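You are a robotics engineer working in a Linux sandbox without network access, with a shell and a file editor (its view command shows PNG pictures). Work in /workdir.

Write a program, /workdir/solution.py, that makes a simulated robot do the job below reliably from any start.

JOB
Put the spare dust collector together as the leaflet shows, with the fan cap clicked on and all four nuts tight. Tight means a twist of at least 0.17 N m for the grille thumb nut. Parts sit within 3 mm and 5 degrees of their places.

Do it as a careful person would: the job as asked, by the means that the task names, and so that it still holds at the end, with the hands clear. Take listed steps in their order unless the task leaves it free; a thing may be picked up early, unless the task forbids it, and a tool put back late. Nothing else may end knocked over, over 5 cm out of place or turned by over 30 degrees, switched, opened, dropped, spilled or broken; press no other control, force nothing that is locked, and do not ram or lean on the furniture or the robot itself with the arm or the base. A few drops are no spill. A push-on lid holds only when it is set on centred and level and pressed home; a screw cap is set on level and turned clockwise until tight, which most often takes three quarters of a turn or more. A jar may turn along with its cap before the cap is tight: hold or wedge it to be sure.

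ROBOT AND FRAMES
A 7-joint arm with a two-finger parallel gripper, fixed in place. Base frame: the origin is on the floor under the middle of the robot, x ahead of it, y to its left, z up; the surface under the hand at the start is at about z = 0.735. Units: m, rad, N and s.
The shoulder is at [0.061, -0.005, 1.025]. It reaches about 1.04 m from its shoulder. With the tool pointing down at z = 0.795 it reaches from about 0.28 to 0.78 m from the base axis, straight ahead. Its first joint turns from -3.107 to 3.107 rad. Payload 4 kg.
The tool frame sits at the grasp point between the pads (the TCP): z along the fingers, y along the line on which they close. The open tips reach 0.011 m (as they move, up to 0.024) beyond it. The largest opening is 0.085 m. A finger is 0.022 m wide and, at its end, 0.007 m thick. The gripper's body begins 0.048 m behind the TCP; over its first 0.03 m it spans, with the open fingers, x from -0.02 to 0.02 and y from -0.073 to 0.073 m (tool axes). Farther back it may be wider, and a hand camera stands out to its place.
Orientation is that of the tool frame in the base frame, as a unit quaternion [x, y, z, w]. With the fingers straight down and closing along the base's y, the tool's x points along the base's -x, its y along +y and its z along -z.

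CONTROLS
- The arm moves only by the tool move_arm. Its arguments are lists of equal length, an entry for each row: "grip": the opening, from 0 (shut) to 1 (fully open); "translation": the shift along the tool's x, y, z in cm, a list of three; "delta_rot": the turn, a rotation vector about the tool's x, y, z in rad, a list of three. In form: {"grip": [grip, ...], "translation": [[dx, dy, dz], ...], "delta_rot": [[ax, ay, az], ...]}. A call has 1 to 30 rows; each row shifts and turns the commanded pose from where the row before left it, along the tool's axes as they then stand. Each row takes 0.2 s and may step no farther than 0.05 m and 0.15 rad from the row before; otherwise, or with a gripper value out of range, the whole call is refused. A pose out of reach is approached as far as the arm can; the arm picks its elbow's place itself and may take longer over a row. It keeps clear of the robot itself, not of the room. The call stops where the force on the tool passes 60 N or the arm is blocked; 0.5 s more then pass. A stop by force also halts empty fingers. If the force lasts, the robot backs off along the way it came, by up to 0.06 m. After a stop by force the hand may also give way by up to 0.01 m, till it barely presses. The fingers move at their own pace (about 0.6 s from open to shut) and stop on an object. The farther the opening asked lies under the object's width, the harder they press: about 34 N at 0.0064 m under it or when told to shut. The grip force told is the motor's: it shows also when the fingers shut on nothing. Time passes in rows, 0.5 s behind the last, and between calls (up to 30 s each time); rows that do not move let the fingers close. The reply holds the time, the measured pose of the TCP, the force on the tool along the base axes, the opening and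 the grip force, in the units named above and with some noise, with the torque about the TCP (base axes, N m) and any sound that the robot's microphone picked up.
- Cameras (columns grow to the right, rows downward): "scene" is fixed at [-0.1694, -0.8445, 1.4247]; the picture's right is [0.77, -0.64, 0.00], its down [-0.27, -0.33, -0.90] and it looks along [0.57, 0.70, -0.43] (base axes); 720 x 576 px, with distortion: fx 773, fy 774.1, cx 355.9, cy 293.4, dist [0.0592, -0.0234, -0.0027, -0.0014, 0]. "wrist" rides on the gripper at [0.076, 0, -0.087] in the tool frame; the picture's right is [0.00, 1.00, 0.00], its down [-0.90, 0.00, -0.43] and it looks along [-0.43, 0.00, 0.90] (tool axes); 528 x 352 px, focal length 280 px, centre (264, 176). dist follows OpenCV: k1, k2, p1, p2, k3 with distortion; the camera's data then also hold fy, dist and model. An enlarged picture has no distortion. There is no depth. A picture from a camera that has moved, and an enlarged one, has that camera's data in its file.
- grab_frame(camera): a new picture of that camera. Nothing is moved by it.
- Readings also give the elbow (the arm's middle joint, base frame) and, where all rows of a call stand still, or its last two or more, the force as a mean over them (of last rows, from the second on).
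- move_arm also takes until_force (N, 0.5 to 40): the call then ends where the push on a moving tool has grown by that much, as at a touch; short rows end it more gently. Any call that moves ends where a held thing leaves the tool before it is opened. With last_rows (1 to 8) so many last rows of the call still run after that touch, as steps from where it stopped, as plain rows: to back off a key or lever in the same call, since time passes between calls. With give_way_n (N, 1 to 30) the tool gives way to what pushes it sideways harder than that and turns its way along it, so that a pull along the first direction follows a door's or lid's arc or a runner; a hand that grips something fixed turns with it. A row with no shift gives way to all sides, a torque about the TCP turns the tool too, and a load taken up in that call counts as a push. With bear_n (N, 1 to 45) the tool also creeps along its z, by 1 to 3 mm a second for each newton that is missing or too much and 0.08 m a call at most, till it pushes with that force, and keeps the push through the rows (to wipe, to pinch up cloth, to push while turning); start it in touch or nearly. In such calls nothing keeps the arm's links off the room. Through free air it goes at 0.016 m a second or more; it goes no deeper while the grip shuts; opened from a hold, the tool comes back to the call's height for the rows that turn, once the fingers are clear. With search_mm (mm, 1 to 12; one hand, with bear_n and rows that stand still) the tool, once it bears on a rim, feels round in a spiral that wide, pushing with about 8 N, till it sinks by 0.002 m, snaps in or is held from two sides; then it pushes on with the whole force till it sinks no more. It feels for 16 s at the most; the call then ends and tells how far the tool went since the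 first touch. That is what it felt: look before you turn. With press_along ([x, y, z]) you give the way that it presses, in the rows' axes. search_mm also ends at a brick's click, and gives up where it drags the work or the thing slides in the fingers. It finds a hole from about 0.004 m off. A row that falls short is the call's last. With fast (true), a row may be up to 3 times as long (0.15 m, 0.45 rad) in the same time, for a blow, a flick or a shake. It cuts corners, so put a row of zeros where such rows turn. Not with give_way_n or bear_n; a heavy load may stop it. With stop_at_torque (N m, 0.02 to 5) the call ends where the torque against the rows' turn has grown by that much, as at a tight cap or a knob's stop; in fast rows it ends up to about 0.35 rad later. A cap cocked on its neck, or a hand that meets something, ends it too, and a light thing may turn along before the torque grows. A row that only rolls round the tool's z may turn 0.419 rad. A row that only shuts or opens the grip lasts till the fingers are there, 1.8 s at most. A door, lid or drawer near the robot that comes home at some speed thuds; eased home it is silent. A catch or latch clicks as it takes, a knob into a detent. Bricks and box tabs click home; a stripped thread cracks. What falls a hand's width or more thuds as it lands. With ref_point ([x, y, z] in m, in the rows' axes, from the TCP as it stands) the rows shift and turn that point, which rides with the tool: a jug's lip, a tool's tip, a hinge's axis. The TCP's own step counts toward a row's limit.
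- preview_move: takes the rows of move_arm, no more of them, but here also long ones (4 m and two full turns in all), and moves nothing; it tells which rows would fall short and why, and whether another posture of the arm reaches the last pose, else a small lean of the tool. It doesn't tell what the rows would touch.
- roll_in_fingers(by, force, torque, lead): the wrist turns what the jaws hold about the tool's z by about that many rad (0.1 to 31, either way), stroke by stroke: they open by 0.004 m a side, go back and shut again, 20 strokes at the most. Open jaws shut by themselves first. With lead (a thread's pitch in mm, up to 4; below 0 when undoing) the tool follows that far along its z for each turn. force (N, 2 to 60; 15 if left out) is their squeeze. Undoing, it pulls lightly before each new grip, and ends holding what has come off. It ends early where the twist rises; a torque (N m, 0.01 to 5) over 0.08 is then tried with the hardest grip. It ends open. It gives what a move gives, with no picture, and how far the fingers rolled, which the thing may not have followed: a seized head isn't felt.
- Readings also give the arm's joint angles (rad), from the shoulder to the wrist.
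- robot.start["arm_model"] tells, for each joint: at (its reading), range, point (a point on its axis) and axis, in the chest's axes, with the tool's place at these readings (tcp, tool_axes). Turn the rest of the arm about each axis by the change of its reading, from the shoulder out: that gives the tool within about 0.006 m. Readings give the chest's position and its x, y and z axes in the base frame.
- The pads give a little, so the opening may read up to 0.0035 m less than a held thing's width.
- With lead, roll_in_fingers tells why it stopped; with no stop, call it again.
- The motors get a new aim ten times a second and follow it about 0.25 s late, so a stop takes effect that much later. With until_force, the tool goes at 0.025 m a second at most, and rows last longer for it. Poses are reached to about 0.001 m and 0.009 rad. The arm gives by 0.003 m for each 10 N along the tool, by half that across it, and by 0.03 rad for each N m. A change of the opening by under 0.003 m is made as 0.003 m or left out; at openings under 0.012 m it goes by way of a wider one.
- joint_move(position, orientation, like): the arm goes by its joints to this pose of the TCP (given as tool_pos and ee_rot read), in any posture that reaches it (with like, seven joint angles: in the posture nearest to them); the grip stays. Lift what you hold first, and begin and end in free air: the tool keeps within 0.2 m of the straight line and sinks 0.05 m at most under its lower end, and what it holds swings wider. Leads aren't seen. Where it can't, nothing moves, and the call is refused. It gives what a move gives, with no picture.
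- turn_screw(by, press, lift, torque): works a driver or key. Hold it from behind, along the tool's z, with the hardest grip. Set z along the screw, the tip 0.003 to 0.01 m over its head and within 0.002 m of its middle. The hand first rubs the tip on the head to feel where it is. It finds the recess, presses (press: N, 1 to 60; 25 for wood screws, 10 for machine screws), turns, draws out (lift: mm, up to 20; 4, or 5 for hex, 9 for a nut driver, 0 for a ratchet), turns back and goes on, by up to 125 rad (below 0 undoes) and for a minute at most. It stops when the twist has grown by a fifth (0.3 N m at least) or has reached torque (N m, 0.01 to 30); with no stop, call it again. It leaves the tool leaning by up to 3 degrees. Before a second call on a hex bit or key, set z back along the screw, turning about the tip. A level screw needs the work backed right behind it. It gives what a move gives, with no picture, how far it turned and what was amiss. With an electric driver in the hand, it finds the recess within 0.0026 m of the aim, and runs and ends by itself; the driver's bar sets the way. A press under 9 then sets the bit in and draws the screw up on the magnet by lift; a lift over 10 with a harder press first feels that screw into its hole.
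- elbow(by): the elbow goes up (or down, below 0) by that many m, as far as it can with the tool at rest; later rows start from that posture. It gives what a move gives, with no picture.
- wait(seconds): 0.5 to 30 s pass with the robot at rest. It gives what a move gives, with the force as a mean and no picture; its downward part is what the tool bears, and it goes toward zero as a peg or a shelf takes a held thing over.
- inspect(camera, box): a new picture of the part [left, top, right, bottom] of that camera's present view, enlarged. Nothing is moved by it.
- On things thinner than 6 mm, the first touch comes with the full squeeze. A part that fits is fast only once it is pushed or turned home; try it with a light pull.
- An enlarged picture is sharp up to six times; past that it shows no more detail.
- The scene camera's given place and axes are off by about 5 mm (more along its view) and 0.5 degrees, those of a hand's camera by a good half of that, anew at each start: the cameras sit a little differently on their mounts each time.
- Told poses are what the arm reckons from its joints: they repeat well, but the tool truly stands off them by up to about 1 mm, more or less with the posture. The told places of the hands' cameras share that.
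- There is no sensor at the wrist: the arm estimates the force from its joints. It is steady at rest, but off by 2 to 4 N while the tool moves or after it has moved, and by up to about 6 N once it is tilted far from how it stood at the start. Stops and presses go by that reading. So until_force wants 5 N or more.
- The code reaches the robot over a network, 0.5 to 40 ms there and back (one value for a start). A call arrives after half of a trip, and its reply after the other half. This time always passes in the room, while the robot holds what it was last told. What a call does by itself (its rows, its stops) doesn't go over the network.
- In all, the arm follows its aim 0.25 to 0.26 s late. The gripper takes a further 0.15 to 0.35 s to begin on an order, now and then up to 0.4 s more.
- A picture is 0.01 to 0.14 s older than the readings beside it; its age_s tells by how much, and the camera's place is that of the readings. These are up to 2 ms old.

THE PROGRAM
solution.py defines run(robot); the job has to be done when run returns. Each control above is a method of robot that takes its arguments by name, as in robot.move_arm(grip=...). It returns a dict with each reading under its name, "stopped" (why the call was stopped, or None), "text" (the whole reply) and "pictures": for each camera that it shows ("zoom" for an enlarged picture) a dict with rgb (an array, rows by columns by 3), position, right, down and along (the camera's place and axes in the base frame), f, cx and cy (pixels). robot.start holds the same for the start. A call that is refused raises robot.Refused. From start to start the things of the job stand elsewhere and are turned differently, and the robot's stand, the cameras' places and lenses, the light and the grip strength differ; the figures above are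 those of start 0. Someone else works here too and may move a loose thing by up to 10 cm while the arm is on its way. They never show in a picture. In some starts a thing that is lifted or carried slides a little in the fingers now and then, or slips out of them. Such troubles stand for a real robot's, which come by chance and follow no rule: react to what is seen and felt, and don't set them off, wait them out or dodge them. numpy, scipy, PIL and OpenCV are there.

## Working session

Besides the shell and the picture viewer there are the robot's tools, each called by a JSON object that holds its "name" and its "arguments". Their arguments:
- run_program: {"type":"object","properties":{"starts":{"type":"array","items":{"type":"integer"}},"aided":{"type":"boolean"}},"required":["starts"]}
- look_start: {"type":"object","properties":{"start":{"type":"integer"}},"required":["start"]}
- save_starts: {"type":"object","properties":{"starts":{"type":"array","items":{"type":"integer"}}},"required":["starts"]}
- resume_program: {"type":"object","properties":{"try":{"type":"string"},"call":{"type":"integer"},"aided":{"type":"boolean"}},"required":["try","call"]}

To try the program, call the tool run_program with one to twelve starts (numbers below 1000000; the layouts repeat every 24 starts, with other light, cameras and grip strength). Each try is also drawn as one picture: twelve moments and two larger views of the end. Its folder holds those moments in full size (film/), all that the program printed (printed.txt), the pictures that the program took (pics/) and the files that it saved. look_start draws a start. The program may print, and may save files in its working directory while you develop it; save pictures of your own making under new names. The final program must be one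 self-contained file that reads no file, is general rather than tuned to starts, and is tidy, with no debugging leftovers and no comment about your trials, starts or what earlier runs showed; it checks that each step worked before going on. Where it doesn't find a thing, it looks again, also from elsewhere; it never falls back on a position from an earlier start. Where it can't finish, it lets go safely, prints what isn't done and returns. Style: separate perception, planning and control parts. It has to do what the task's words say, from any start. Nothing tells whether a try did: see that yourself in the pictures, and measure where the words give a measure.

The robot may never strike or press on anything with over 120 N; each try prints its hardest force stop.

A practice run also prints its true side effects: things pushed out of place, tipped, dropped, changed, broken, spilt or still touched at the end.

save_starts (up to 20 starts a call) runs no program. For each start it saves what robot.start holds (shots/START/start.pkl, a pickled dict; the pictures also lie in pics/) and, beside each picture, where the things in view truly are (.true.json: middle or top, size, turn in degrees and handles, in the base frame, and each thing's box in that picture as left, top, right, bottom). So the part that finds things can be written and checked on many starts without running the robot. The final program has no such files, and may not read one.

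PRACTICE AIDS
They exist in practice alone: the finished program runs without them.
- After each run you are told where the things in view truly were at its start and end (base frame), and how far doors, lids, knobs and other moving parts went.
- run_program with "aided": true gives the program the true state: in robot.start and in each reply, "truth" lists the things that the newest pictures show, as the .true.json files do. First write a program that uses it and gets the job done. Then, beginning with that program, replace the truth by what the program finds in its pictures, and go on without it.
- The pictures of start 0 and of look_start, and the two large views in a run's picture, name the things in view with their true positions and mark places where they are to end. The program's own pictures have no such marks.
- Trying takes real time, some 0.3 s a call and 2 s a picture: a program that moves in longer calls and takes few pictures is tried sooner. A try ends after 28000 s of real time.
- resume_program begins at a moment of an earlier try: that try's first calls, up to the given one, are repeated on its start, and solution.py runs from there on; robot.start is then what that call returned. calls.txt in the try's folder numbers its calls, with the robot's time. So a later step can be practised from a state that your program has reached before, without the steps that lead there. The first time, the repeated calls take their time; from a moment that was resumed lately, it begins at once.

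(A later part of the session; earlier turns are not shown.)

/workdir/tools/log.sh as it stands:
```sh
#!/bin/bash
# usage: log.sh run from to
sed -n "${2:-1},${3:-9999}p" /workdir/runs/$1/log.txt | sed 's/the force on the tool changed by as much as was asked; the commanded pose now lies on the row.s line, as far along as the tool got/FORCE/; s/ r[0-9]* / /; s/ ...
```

{"name": "run_program", "arguments": {"starts": [96,97,98,99,101,102,103,104,105,106,107,110], "aided": true}}

```text
start 96: the program ran to its end; ended at 208 s after 109 calls; force stops 0; side effects: none; picture: runs/023_start96/film.png
truly, at the start (base frame, m): dust collector housing middle [0.65, 0.175, 0.784], turned -173.0 degrees; fan motor middle [0.539, 0.423, 0.76], turned -89.0 degrees; fan wheel middle [0.656, 0.455, 0.747], turned -35.0 degrees; spacer sleeve middle [0.708, 0.003, 0.764], turned 108.0 degrees; spacer sleeve middle [0.727, -0.074, 0.764], turned 99.0 degrees; spacer sleeve middle [0.726, 0.304, 0.76], turned 115.0 degrees; spacer sleeve middle [0.614, -0.155, 0.764], turned 71.0 degrees; filter frame middle [0.681, 0.615, 0.75], turned -89.0 degrees; pleated filter middle [0.539, 0.615, 0.747], turned 1.0 degrees; pleated filter middle [0.519, -0.131, 0.747], turned -38.0 degrees; slotted grille middle [0.745, -0.202, 0.756], turned -169.0 degrees; wrist rest middle [0.751, 0.449, 0.751], turned -89.0 degrees; fan cap middle [0.502, 0.568, 0.744], turned 144.0 degrees; grille thumb nut middle [0.578, 0.016, 0.746], turned -92.0 degrees; grille thumb nut middle [0.597, -0.05, 0.746], turned 73.0 degrees; grille thumb nut middle [0.522, 0.017, 0.746], turned -92.0 degrees
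truly, at the end (base frame, m): dust collector housing middle [0.65, 0.175, 0.784], turned -173.0 degrees; fan motor middle [0.539, 0.423, 0.76], turned -89.0 degrees; fan wheel middle [0.656, 0.455, 0.747], turned -35.0 degrees; spacer sleeve middle [0.708, 0.003, 0.764], turned 108.0 degrees; spacer sleeve middle [0.727, -0.074, 0.764], turned 99.0 degrees; spacer sleeve middle [0.726, 0.304, 0.76], turned 115.0 degrees; spacer sleeve middle [0.614, -0.155, 0.764], turned 71.0 degrees; filter frame middle [0.681, 0.615, 0.75], turned -89.0 degrees; pleated filter middle [0.539, 0.615, 0.747], turned 1.0 degrees; pleated filter middle [0.519, -0.131, 0.747], turned -38.0 degrees; slotted grille middle [0.745, -0.202, 0.756], turned -169.0 degrees; wrist rest middle [0.751, 0.449, 0.751], turned -89.0 degrees; fan cap middle [0.502, 0.568, 0.744], turned 144.0 degrees; grille thumb nut middle [0.578, 0.016, 0.746], turned -92.0 degrees; grille thumb nut middle [0.597, -0.05, 0.746], turned 73.0 degrees; grille thumb nut middle [0.522, 0.017, 0.746], turned -92.0 degrees
Stopped because the housing was not found.
Not done: motor, fan wheel, fan cap, spacer sleeve, spacer sleeve, spacer sleeve, spacer sleeve, filter frame, filter, filter, grille, thumb nut, thumb nut, thumb nut, thumb nut, wrist rest.

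start 97: the program ran to its end; ended at 505 s after 338 calls; force stops 0; side effects: none; picture: runs/023_start97/film.png
truly, at the start (base frame, m): dust collector housing middle [0.555, 0.133, 0.784], turned 137.0 degrees; fan motor middle [0.444, 0.389, 0.757], turned 31.0 degrees; fan wheel middle [0.679, 0.379, 0.747], turned -90.0 degrees; spacer sleeve middle [0.718, 0.067, 0.76], turned 23.0 degrees; spacer sleeve middle [0.687, -0.14, 0.764], turned -46.0 degrees; spacer sleeve middle [0.736, 0.157, 0.76], turned 2.0 degrees; spacer sleeve middle [0.582, -0.232, 0.764], turned -132.0 degrees; filter frame middle [0.695, 0.548, 0.75], turned -90.0 degrees; pleated filter middle [0.553, 0.55, 0.747], turned 0.0 degrees; pleated filter middle [0.52, -0.274, 0.747], turned 0.0 degrees; slotted grille middle [0.695, -0.248, 0.756], turned -90.0 degrees; wrist rest middle [0.763, 0.382, 0.751], turned -90.0 degrees; fan cap middle [0.442, 0.525, 0.74], turned -137.0 degrees; grille thumb nut middle [0.593, -0.058, 0.746], turned 127.0 degrees; grille thumb nut middle [0.741, -0.102, 0.746], turned 116.0 degrees; grille thumb nut middle [0.537, -0.048, 0.746], turned -90.0 degrees
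truly, at the end (base frame, m): dust collector housing middle [0.554, 0.132, 0.784], turned 138.0 degrees; fan motor middle [0.554, 0.132, 0.768], turned 48.0 degrees; fan wheel middle [0.553, 0.132, 0.774], turned -105.0 degrees; spacer sleeve middle [0.468, 0.129, 0.771], turned 95.0 degrees; spacer sleeve middle [0.64, 0.136, 0.771], turned 60.0 degrees; spacer sleeve middle [0.55, 0.219, 0.771], turned -77.0 degrees; spacer sleeve middle [0.557, 0.045, 0.771], turned -25.0 degrees; filter frame middle [0.332, 0.534, 0.746], turned 31.0 degrees; pleated filter middle [0.553, 0.55, 0.747], turned 0.0 degrees; pleated filter middle [0.52, -0.274, 0.747], turned 0.0 degrees; slotted grille middle [0.695, -0.248, 0.756], turned -90.0 degrees; wrist rest middle [0.763, 0.382, 0.751], turned -90.0 degrees; fan cap middle [0.554, 0.132, 0.789], turned -149.0 degrees; grille thumb nut middle [0.593, -0.058, 0.746], turned 127.0 degrees; grille thumb nut middle [0.741, -0.102, 0.746], turned 116.0 degrees; grille thumb nut middle [0.537, -0.048, 0.746], turned -90.0 degrees
Stopped because the housing is not to be seen.
Not done: filter frame, filter, filter, grille, thumb nut, thumb nut, thumb nut, thumb nut, wrist rest.

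start 98: the program ran to its end; ended at 1293 s after 739 calls; force stops 0; side effects: none; picture: runs/023_start98/film.png
truly, at the start (base frame, m): dust collector housing middle [0.567, 0.167, 0.784], turned 174.0 degrees; fan motor middle [0.537, 0.488, 0.76], turned -1.0 degrees; fan wheel middle [0.679, 0.379, 0.748], turned -90.0 degrees; spacer sleeve middle [0.705, 0.008, 0.76], turned 166.0 degrees; spacer sleeve middle [0.747, -0.13, 0.764], turned 175.0 degrees; spacer sleeve middle [0.781, 0.078, 0.76], turned -62.0 degrees; spacer sleeve middle [0.711, -0.139, 0.764], turned -32.0 degrees; filter frame middle [0.695, 0.548, 0.75], turned -90.0 degrees; pleated filter middle [0.42, 0.322, 0.743], turned -139.0 degrees; pleated filter middle [0.553, -0.265, 0.747], turned 0.0 degrees; slotted grille middle [0.706, -0.272, 0.756], turned 107.0 degrees; wrist rest middle [0.763, 0.382, 0.751], turned -90.0 degrees; fan cap middle [0.548, 0.547, 0.744], turned -149.0 degrees; grille thumb nut middle [0.593, -0.048, 0.746], turned -90.0 degrees; grille thumb nut middle [0.593, -0.106, 0.746], turned -90.0 degrees; grille thumb nut middle [0.392, -0.024, 0.742], turned 128.0 degrees
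truly, at the end (base frame, m): dust collector housing middle [0.566, 0.167, 0.784], turned 173.0 degrees; filter frame middle [0.567, 0.166, 0.807], turned -7.0 degrees; pleated filter middle [0.532, 0.17, 0.809], turned 173.0 degrees; pleated filter middle [0.603, 0.163, 0.809], turned 173.0 degrees; slotted grille middle [0.567, 0.166, 0.828], turned 173.0 degrees; wrist rest middle [0.56, 0.105, 0.834], turned 173.0 degrees; grille thumb nut middle [0.62, 0.099, 0.829], turned -104.0 degrees; grille thumb nut middle [0.499, 0.113, 0.829], turned -104.0 degrees; grille thumb nut middle [0.513, 0.234, 0.829], turned 140.0 degrees; grille thumb nut middle [0.634, 0.22, 0.829], turned 49.0 degrees; grille parts tray middle [0.645, -0.18, 0.741], turned -90.0 degrees; dust collector leaflet middle [0.913, 0.152, 0.868], turned -89.0 degrees
The dust collector is assembled.

start 99: the program ran to its end; ended at 1368 s after 771 calls; force stops 0; side effects: none; picture: runs/023_start99/film.png
truly, at the start (base frame, m): dust collector housing middle [0.618, 0.128, 0.784], turned -164.0 degrees; fan motor middle [0.554, 0.551, 0.76], turned -45.0 degrees; fan wheel middle [0.651, 0.396, 0.748], turned 174.0 degrees; spacer sleeve middle [0.729, 0.005, 0.76], turned -39.0 degrees; spacer sleeve middle [0.626, -0.185, 0.764], turned 111.0 degrees; spacer sleeve middle [0.761, -0.036, 0.764], turned -133.0 degrees; spacer sleeve middle [0.776, -0.079, 0.764], turned -175.0 degrees; filter frame middle [0.695, 0.548, 0.75], turned -90.0 degrees; pleated filter middle [0.439, 0.354, 0.743], turned 157.0 degrees; pleated filter middle [0.531, -0.29, 0.747], turned 13.0 degrees; slotted grille middle [0.752, -0.255, 0.756], turned -86.0 degrees; wrist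 rest middle [0.763, 0.382, 0.751], turned -90.0 degrees; fan cap middle [0.441, 0.538, 0.74], turned 38.0 degrees; grille thumb nut middle [0.593, -0.048, 0.746], turned -90.0 degrees; grille thumb nut middle [0.746, -0.137, 0.746], turned 131.0 degrees; grille thumb nut middle [0.523, -0.21, 0.746], turned -146.0 degrees
truly, at the end (base frame, m): dust collector housing middle [0.618, 0.128, 0.784], turned -164.0 degrees; filter frame middle [0.617, 0.128, 0.807], turned -164.0 degrees; pleated filter middle [0.652, 0.138, 0.809], turned 16.0 degrees; pleated filter middle [0.583, 0.118, 0.809], turned 16.0 degrees; slotted grille middle [0.618, 0.128, 0.828], turned 16.0 degrees; wrist rest middle [0.601, 0.187, 0.834], turned -164.0 degrees; grille thumb nut middle [0.576, 0.053, 0.829], turned -106.0 degrees; grille thumb nut middle [0.66, 0.204, 0.829], turned 101.0 degrees; grille thumb nut middle [0.542, 0.17, 0.829], turned -20.0 degrees; grille thumb nut middle [0.693, 0.086, 0.829], turned 11.0 degrees; grille parts tray middle [0.613, -0.185, 0.741], turned -96.0 degrees; dust collector leaflet middle [0.904, 0.148, 0.868], turned -91.0 degrees; fan parts tray middle [0.645, 0.48, 0.739], turned -90.0 degrees
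The dust collector is assembled.

start 101: the program ran to its end; ended at 1080 s after 616 calls; force stops 0; side effects: none; picture: runs/023_start101/film.png
truly, at the start (base frame, m): dust collector housing middle [0.638, 0.111, 0.784], turned -17.0 degrees; fan motor middle [0.338, 0.408, 0.757], turned -126.0 degrees; fan wheel middle [0.625, 0.327, 0.747], turned -101.0 degrees; spacer sleeve middle [0.773, 0.107, 0.76], turned 170.0 degrees; spacer sleeve middle [0.589, -0.179, 0.764], turned 52.0 degrees; spacer sleeve middle [0.771, -0.081, 0.764], turned 73.0 degrees; spacer sleeve middle [0.691, -0.144, 0.764], turned 167.0 degrees; filter frame middle [0.695, 0.498, 0.75], turned -90.0 degrees; pleated filter middle [0.562, 0.513, 0.747], turned 15.0 degrees; pleated filter middle [0.562, -0.29, 0.747], turned -80.0 degrees; slotted grille middle [0.732, -0.315, 0.756], turned 79.0 degrees; wrist rest middle [0.763, 0.332, 0.751], turned -90.0 degrees; fan cap middle [0.347, 0.271, 0.74], turned -57.0 degrees; grille thumb nut middle [0.593, -0.098, 0.746], turned -90.0 degrees; grille thumb nut middle [0.596, -0.217, 0.746], turned -179.0 degrees; grille thumb nut middle [0.382, -0.307, 0.742], turned 180.0 degrees
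truly, at the end (base frame, m): dust collector housing middle [0.639, 0.111, 0.784], turned -18.0 degrees; filter frame middle [0.64, 0.111, 0.807], turned -18.0 degrees; pleated filter middle [0.606, 0.122, 0.809], turned -18.0 degrees; pleated filter middle [0.674, 0.1, 0.809], turned -18.0 degrees; slotted grille middle [0.64, 0.111, 0.828], turned 162.0 degrees; wrist rest middle [0.622, 0.052, 0.834], turned 162.0 degrees; grille thumb nut middle [0.562, 0.072, 0.829], turned -115.0 degrees; grille thumb nut middle [0.716, 0.15, 0.829], turned -87.0 degrees; grille thumb nut middle [0.6, 0.188, 0.829], turned -148.0 degrees; grille thumb nut middle [0.678, 0.034, 0.829], turned 122.0 degrees; grille parts tray middle [0.645, -0.23, 0.741], turned -90.0 degrees; dust collector leaflet middle [0.913, 0.168, 0.868], turned -91.0 degrees
The dust collector is assembled.

start 102: the program ran to its end; ended at 1092 s after 604 calls; force stops 0; side effects: none; picture: runs/023_start102/film.png
truly, at the start (base frame, m): dust collector housing middle [0.643, 0.079, 0.784], turned 146.0 degrees; fan motor middle [0.41, 0.28, 0.757], turned -7.0 degrees; fan wheel middle [0.679, 0.329, 0.747], turned -90.0 degrees; spacer sleeve middle [0.776, -0.111, 0.764], turned -136.0 degrees; spacer sleeve middle [0.684, -0.159, 0.764], turned -169.0 degrees; spacer sleeve middle [0.65, -0.083, 0.764], turned 124.0 degrees; spacer sleeve middle [0.73, -0.147, 0.764], turned 84.0 degrees; filter frame middle [0.695, 0.498, 0.75], turned -90.0 degrees; pleated filter middle [0.57, 0.456, 0.747], turned -13.0 degrees; pleated filter middle [0.565, -0.337, 0.747], turned -158.0 degrees; slotted grille middle [0.728, -0.322, 0.756], turned -157.0 degrees; wrist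 rest middle [0.763, 0.332, 0.751], turned -90.0 degrees; fan cap middle [0.429, 0.469, 0.74], turned -141.0 degrees; grille thumb nut middle [0.593, -0.098, 0.746], turned -90.0 degrees; grille thumb nut middle [0.593, -0.156, 0.746], turned -90.0 degrees; grille thumb nut middle [0.546, -0.196, 0.746], turned 10.0 degrees
truly, at the end (base frame, m): dust collector housing middle [0.643, 0.079, 0.784], turned 145.0 degrees; filter frame middle [0.642, 0.079, 0.807], turned -35.0 degrees; pleated filter middle [0.672, 0.059, 0.809], turned -34.0 degrees; pleated filter middle [0.613, 0.099, 0.809], turned -35.0 degrees; slotted grille middle [0.643, 0.079, 0.828], turned 145.0 degrees; wrist rest middle [0.609, 0.028, 0.834], turned 145.0 degrees; grille thumb nut middle [0.558, 0.063, 0.829], turned -99.0 degrees; grille thumb nut middle [0.658, -0.006, 0.829], turned -63.0 degrees; grille thumb nut middle [0.727, 0.095, 0.829], turned 23.0 degrees; grille thumb nut middle [0.627, 0.164, 0.829], turned 137.0 degrees; grille parts tray middle [0.645, -0.23, 0.741], turned -90.0 degrees; dust collector leaflet middle [0.916, 0.104, 0.868], turned -89.0 degrees
The dust collector is assembled.

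start 103: the program ran to its end; ended at 1222 s after 679 calls; force stops 0; side effects: none; picture: runs/023_start103/film.png
truly, at the start (base frame, m): dust collector housing middle [0.58, 0.161, 0.784], turned -89.0 degrees; fan motor middle [0.382, 0.378, 0.757], turned 1.0 degrees; fan wheel middle [0.679, 0.379, 0.747], turned -90.0 degrees; spacer sleeve middle [0.597, 0.032, 0.76], turned 43.0 degrees; spacer sleeve middle [0.592, -0.152, 0.764], turned -141.0 degrees; spacer sleeve middle [0.728, 0.184, 0.76], turned -47.0 degrees; spacer sleeve middle [0.691, -0.16, 0.764], turned 173.0 degrees; filter frame middle [0.695, 0.548, 0.75], turned -90.0 degrees; pleated filter middle [0.553, 0.55, 0.747], turned 0.0 degrees; pleated filter middle [0.522, -0.276, 0.747], turned -5.0 degrees; slotted grille middle [0.664, -0.271, 0.756], turned -95.0 degrees; wrist rest middle [0.763, 0.382, 0.751], turned -90.0 degrees; fan cap middle [0.452, 0.343, 0.74], turned 64.0 degrees; grille thumb nut middle [0.507, 0.004, 0.742], turned 32.0 degrees; grille thumb nut middle [0.697, -0.11, 0.746], turned -180.0 degrees; grille thumb nut middle [0.548, -0.183, 0.746], turned -5.0 degrees
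truly, at the end (base frame, m): dust collector housing middle [0.578, 0.158, 0.784], turned -89.0 degrees; filter frame middle [0.578, 0.157, 0.807], turned -89.0 degrees; pleated filter middle [0.579, 0.121, 0.809], turned -89.0 degrees; pleated filter middle [0.578, 0.193, 0.809], turned 91.0 degrees; slotted grille middle [0.579, 0.157, 0.828], turned 91.0 degrees; wrist rest middle [0.516, 0.157, 0.834], turned 91.0 degrees; grille thumb nut middle [0.638, 0.22, 0.829], turned -3.0 degrees; grille thumb nut middle [0.516, 0.218, 0.829], turned -180.0 degrees; grille thumb nut middle [0.518, 0.096, 0.829], turned -33.0 degrees; grille thumb nut middle [0.64, 0.098, 0.829], turned -91.0 degrees; fan parts tray middle [0.645, 0.48, 0.739], turned -90.0 degrees; grille parts tray middle [0.62, -0.198, 0.741], turned -95.0 degrees
The dust collector is assembled.

start 104: the program ran to its end; ended at 1122 s after 627 calls; force stops 0; side effects: none; picture: runs/023_start104/film.png
truly, at the start (base frame, m): dust collector housing middle [0.55, -0.067, 0.784], turned 13.0 degrees; fan motor middle [0.518, 0.155, 0.76], turned 1.0 degrees; fan wheel middle [0.679, 0.179, 0.747], turned -90.0 degrees; spacer sleeve middle [0.785, -0.058, 0.76], turned -118.0 degrees; spacer sleeve middle [0.769, -0.325, 0.764], turned 155.0 degrees; spacer sleeve middle [0.729, -0.123, 0.76], turned -168.0 degrees; spacer sleeve middle [0.67, -0.334, 0.764], turned 0.0 degrees; filter frame middle [0.695, 0.348, 0.75], turned -90.0 degrees; pleated filter middle [0.561, 0.264, 0.747], turned -166.0 degrees; pleated filter middle [0.548, -0.487, 0.747], turned 67.0 degrees; slotted grille middle [0.766, -0.479, 0.756], turned 95.0 degrees; wrist rest middle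 [0.763, 0.182, 0.751], turned -90.0 degrees; fan cap middle [0.407, 0.152, 0.74], turned 24.0 degrees; grille thumb nut middle [0.593, -0.248, 0.746], turned -90.0 degrees; grille thumb nut middle [0.631, -0.306, 0.746], turned 24.0 degrees; grille thumb nut middle [0.547, -0.381, 0.746], turned -100.0 degrees
truly, at the end (base frame, m): dust collector housing middle [0.546, -0.068, 0.784], turned 13.0 degrees; filter frame middle [0.546, -0.068, 0.807], turned -167.0 degrees; pleated filter middle [0.581, -0.06, 0.809], turned 13.0 degrees; pleated filter middle [0.511, -0.076, 0.809], turned 13.0 degrees; slotted grille middle [0.546, -0.068, 0.828], turned 13.0 degrees; wrist rest middle [0.533, -0.008, 0.834], turned -167.0 degrees; grille thumb nut middle [0.501, -0.141, 0.829], turned -109.0 degrees; grille thumb nut middle [0.592, 0.005, 0.829], turned 11.0 degrees; grille thumb nut middle [0.473, -0.022, 0.829], turned -108.0 degrees; grille thumb nut middle [0.62, -0.114, 0.829], turned 9.0 degrees; fan parts tray middle [0.645, 0.28, 0.739], turned -90.0 degrees; dust collector leaflet middle [0.914, 0.008, 0.868], turned -91.0 degrees
The dust collector is assembled.

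start 105: the program ran to its end; ended at 1170 s after 656 calls; force stops 0; side effects: none; picture: runs/023_start105/film.png
truly, at the start (base frame, m): dust collector housing middle [0.711, 0.004, 0.784], turned 139.0 degrees; fan motor middle [0.6, 0.208, 0.76], turned -90.0 degrees; fan wheel middle [0.729, 0.229, 0.747], turned -90.0 degrees; spacer sleeve middle [0.681, -0.185, 0.764], turned -142.0 degrees; spacer sleeve middle [0.733, -0.277, 0.764], turned 173.0 degrees; spacer sleeve middle [0.81, -0.177, 0.764], turned 176.0 degrees; spacer sleeve middle [0.651, -0.25, 0.764], turned -115.0 degrees; filter frame middle [0.726, 0.393, 0.75], turned 72.0 degrees; pleated filter middle [0.448, 0.227, 0.743], turned -172.0 degrees; pleated filter middle [0.603, -0.415, 0.747], turned 0.0 degrees; slotted grille middle [0.791, -0.435, 0.756], turned -47.0 degrees; wrist rest middle [0.813, 0.232, 0.751], turned -90.0 degrees; fan cap middle [0.577, 0.398, 0.744], turned -97.0 degrees; grille thumb nut middle [0.642, -0.31, 0.746], turned -144.0 degrees; grille thumb nut middle [0.689, -0.28, 0.746], turned 161.0 degrees; grille thumb nut middle [0.617, -0.172, 0.746], turned -110.0 degrees
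truly, at the end (base frame, m): dust collector housing middle [0.671, -0.015, 0.784], turned 138.0 degrees; filter frame middle [0.671, -0.016, 0.807], turned 138.0 degrees; pleated filter middle [0.645, 0.009, 0.809], turned 137.0 degrees; pleated filter middle [0.698, -0.039, 0.809], turned 138.0 degrees; slotted grille middle [0.672, -0.015, 0.828], turned 138.0 degrees; wrist rest middle [0.631, -0.061, 0.834], turned 137.0 degrees; grille thumb nut middle [0.675, -0.101, 0.829], turned -171.0 degrees; grille thumb nut middle [0.757, -0.011, 0.829], turned 128.0 degrees; grille thumb nut middle [0.667, 0.071, 0.829], turned 38.0 degrees; grille thumb nut middle [0.585, -0.019, 0.829], turned 126.0 degrees; grille parts tray middle [0.695, -0.33, 0.741], turned -90.0 degrees
The dust collector is assembled.

start 106: the program ran to its end; ended at 634 s after 421 calls; force stops 0; side effects: none; picture: runs/023_start106/film.png
truly, at the start (base frame, m): dust collector housing middle [0.588, 0.104, 0.784], turned -42.0 degrees; fan motor middle [0.583, 0.424, 0.76], turned -92.0 degrees; fan wheel middle [0.717, 0.332, 0.748], turned -92.0 degrees; spacer sleeve middle [0.766, 0.069, 0.76], turned 163.0 degrees; spacer sleeve middle [0.738, -0.133, 0.764], turned 63.0 degrees; spacer sleeve middle [0.738, -0.001, 0.76], turned -39.0 degrees; spacer sleeve middle [0.666, -0.134, 0.764], turned -80.0 degrees; filter frame middle [0.738, 0.5, 0.75], turned -92.0 degrees; pleated filter middle [0.586, 0.546, 0.747], turned 147.0 degrees; pleated filter middle [0.603, -0.315, 0.747], turned 0.0 degrees; slotted grille middle [0.752, -0.254, 0.756], turned -97.0 degrees; wrist rest middle [0.8, 0.332, 0.751], turned -92.0 degrees; fan cap middle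 [0.516, 0.331, 0.74], turned 161.0 degrees; grille thumb nut middle [0.643, -0.098, 0.746], turned -90.0 degrees; grille thumb nut middle [0.629, -0.195, 0.746], turned -19.0 degrees; grille thumb nut middle [0.594, -0.074, 0.746], turned -22.0 degrees
truly, at the end (base frame, m): dust collector housing middle [0.587, 0.102, 0.784], turned -42.0 degrees; fan motor middle [0.588, 0.102, 0.768], turned 48.0 degrees; fan wheel middle [0.588, 0.101, 0.774], turned -68.0 degrees; spacer sleeve middle [0.766, 0.069, 0.76], turned 163.0 degrees; spacer sleeve middle [0.738, -0.133, 0.764], turned 63.0 degrees; spacer sleeve middle [0.738, -0.001, 0.76], turned -39.0 degrees; spacer sleeve middle [0.666, -0.134, 0.764], turned -80.0 degrees; filter frame middle [0.732, 0.504, 0.75], turned -90.0 degrees; pleated filter middle [0.587, 0.548, 0.747], turned 170.0 degrees; pleated filter middle [0.603, -0.315, 0.747], turned 0.0 degrees; slotted grille middle [0.752, -0.254, 0.756], turned -97.0 degrees; wrist rest middle [0.801, 0.339, 0.751], turned -90.0 degrees; fan cap middle [0.498, 0.278, 0.74], turned -83.0 degrees; grille thumb nut middle [0.643, -0.098, 0.746], turned -90.0 degrees; grille thumb nut middle [0.629, -0.195, 0.746], turned -19.0 degrees; grille thumb nut middle [0.594, -0.074, 0.746], turned -22.0 degrees
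Stopped because the fingers met something beside the fan cap.
Not done: fan cap, spacer sleeve, spacer sleeve, spacer sleeve, spacer sleeve, filter frame, filter, filter, grille, thumb nut, thumb nut, thumb nut, thumb nut, wrist rest.

start 107: the program ran to its end; ended at 385 s after 223 calls; force stops 0; side effects: none; picture: runs/023_start107/film.png
truly, at the start (base frame, m): dust collector housing middle [0.604, 0.233, 0.784], turned -96.0 degrees; fan motor middle [0.395, 0.457, 0.757], turned -82.0 degrees; fan wheel middle [0.67, 0.42, 0.747], turned 14.0 degrees; spacer sleeve middle [0.612, 0.097, 0.76], turned 21.0 degrees; spacer sleeve middle [0.616, -0.056, 0.764], turned 102.0 degrees; spacer sleeve middle [0.734, 0.165, 0.76], turned -174.0 degrees; spacer sleeve middle [0.724, -0.064, 0.764], turned 124.0 degrees; filter frame middle [0.695, 0.598, 0.75], turned -90.0 degrees; pleated filter middle [0.539, 0.567, 0.747], turned 150.0 degrees; pleated filter middle [0.507, -0.188, 0.747], turned -179.0 degrees; slotted grille middle [0.753, -0.215, 0.756], turned 179.0 degrees; wrist rest middle [0.763, 0.432, 0.751], turned -90.0 degrees; fan cap middle [0.429, 0.372, 0.74], turned -176.0 degrees; grille thumb nut middle [0.58, 0.01, 0.746], turned 122.0 degrees; grille thumb nut middle [0.582, -0.061, 0.746], turned -91.0 degrees; grille thumb nut middle [0.536, -0.014, 0.746], turned 176.0 degrees
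truly, at the end (base frame, m): dust collector housing middle [0.603, 0.232, 0.784], turned -96.0 degrees; fan motor middle [0.602, 0.231, 0.768], turned 174.0 degrees; fan wheel middle [0.651, 0.435, 0.747], turned 65.0 degrees; spacer sleeve middle [0.612, 0.097, 0.76], turned 21.0 degrees; spacer sleeve middle [0.616, -0.056, 0.764], turned 102.0 degrees; spacer sleeve middle [0.734, 0.165, 0.76], turned -174.0 degrees; spacer sleeve middle [0.724, -0.064, 0.764], turned 124.0 degrees; filter frame middle [0.695, 0.598, 0.75], turned -90.0 degrees; pleated filter middle [0.539, 0.567, 0.747], turned 150.0 degrees; pleated filter middle [0.507, -0.188, 0.747], turned -179.0 degrees; slotted grille middle [0.753, -0.215, 0.756], turned 179.0 degrees; wrist rest middle [0.763, 0.432, 0.751], turned -90.0 degrees; fan cap middle [0.429, 0.372, 0.74], turned -176.0 degrees; grille thumb nut middle [0.58, 0.01, 0.746], turned 122.0 degrees; grille thumb nut middle [0.582, -0.061, 0.746], turned -91.0 degrees; grille thumb nut middle [0.536, -0.014, 0.746], turned 176.0 degrees
Stopped because the fan wheel does not go into its seat.
Not done: fan wheel, fan cap, spacer sleeve, spacer sleeve, spacer sleeve, spacer sleeve, filter frame, filter, filter, grille, thumb nut, thumb nut, thumb nut, thumb nut, wrist rest.

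start 110: the program ran to its end; ended at 1095 s after 614 calls; force stops 0; side effects: none; picture: runs/023_start110/film.png
truly, at the start (base frame, m): dust collector housing middle [0.596, 0.111, 0.784], turned -174.0 degrees; fan motor middle [0.556, 0.378, 0.76], turned 156.0 degrees; fan wheel middle [0.679, 0.329, 0.747], turned -90.0 degrees; spacer sleeve middle [0.73, 0.111, 0.76], turned 142.0 degrees; spacer sleeve middle [0.768, -0.151, 0.764], turned -176.0 degrees; spacer sleeve middle [0.757, -0.012, 0.76], turned -162.0 degrees; spacer sleeve middle [0.662, -0.189, 0.764], turned -118.0 degrees; filter frame middle [0.695, 0.498, 0.75], turned -90.0 degrees; pleated filter middle [0.553, 0.5, 0.747], turned 0.0 degrees; pleated filter middle [0.56, -0.239, 0.747], turned 8.0 degrees; slotted grille middle [0.725, -0.316, 0.756], turned -8.0 degrees; wrist rest middle [0.763, 0.332, 0.751], turned -90.0 degrees; fan cap middle [0.398, 0.381, 0.74], turned 131.0 degrees; grille thumb nut middle [0.626, -0.159, 0.746], turned -95.0 degrees; grille thumb nut middle [0.705, -0.132, 0.746], turned -105.0 degrees; grille thumb nut middle [0.498, -0.323, 0.746], turned -133.0 degrees
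truly, at the end (base frame, m): dust collector housing middle [0.597, 0.109, 0.784], turned -172.0 degrees; filter frame middle [0.597, 0.11, 0.807], turned 8.0 degrees; pleated filter middle [0.562, 0.105, 0.809], turned 8.0 degrees; pleated filter middle [0.633, 0.115, 0.809], turned -172.0 degrees; slotted grille middle [0.598, 0.109, 0.828], turned -172.0 degrees; wrist rest middle [0.606, 0.048, 0.834], turned -172.0 degrees; grille thumb nut middle [0.544, 0.041, 0.829], turned -55.0 degrees; grille thumb nut middle [0.665, 0.057, 0.829], turned -121.0 degrees; grille thumb nut middle [0.649, 0.178, 0.829], turned -125.0 degrees; grille thumb nut middle [0.528, 0.162, 0.829], turned 115.0 degrees; grille parts tray middle [0.635, -0.229, 0.741], turned -91.0 degrees; dust collector leaflet middle [0.909, 0.107, 0.868], turned -88.0 degrees
The dust collector is assembled.
```

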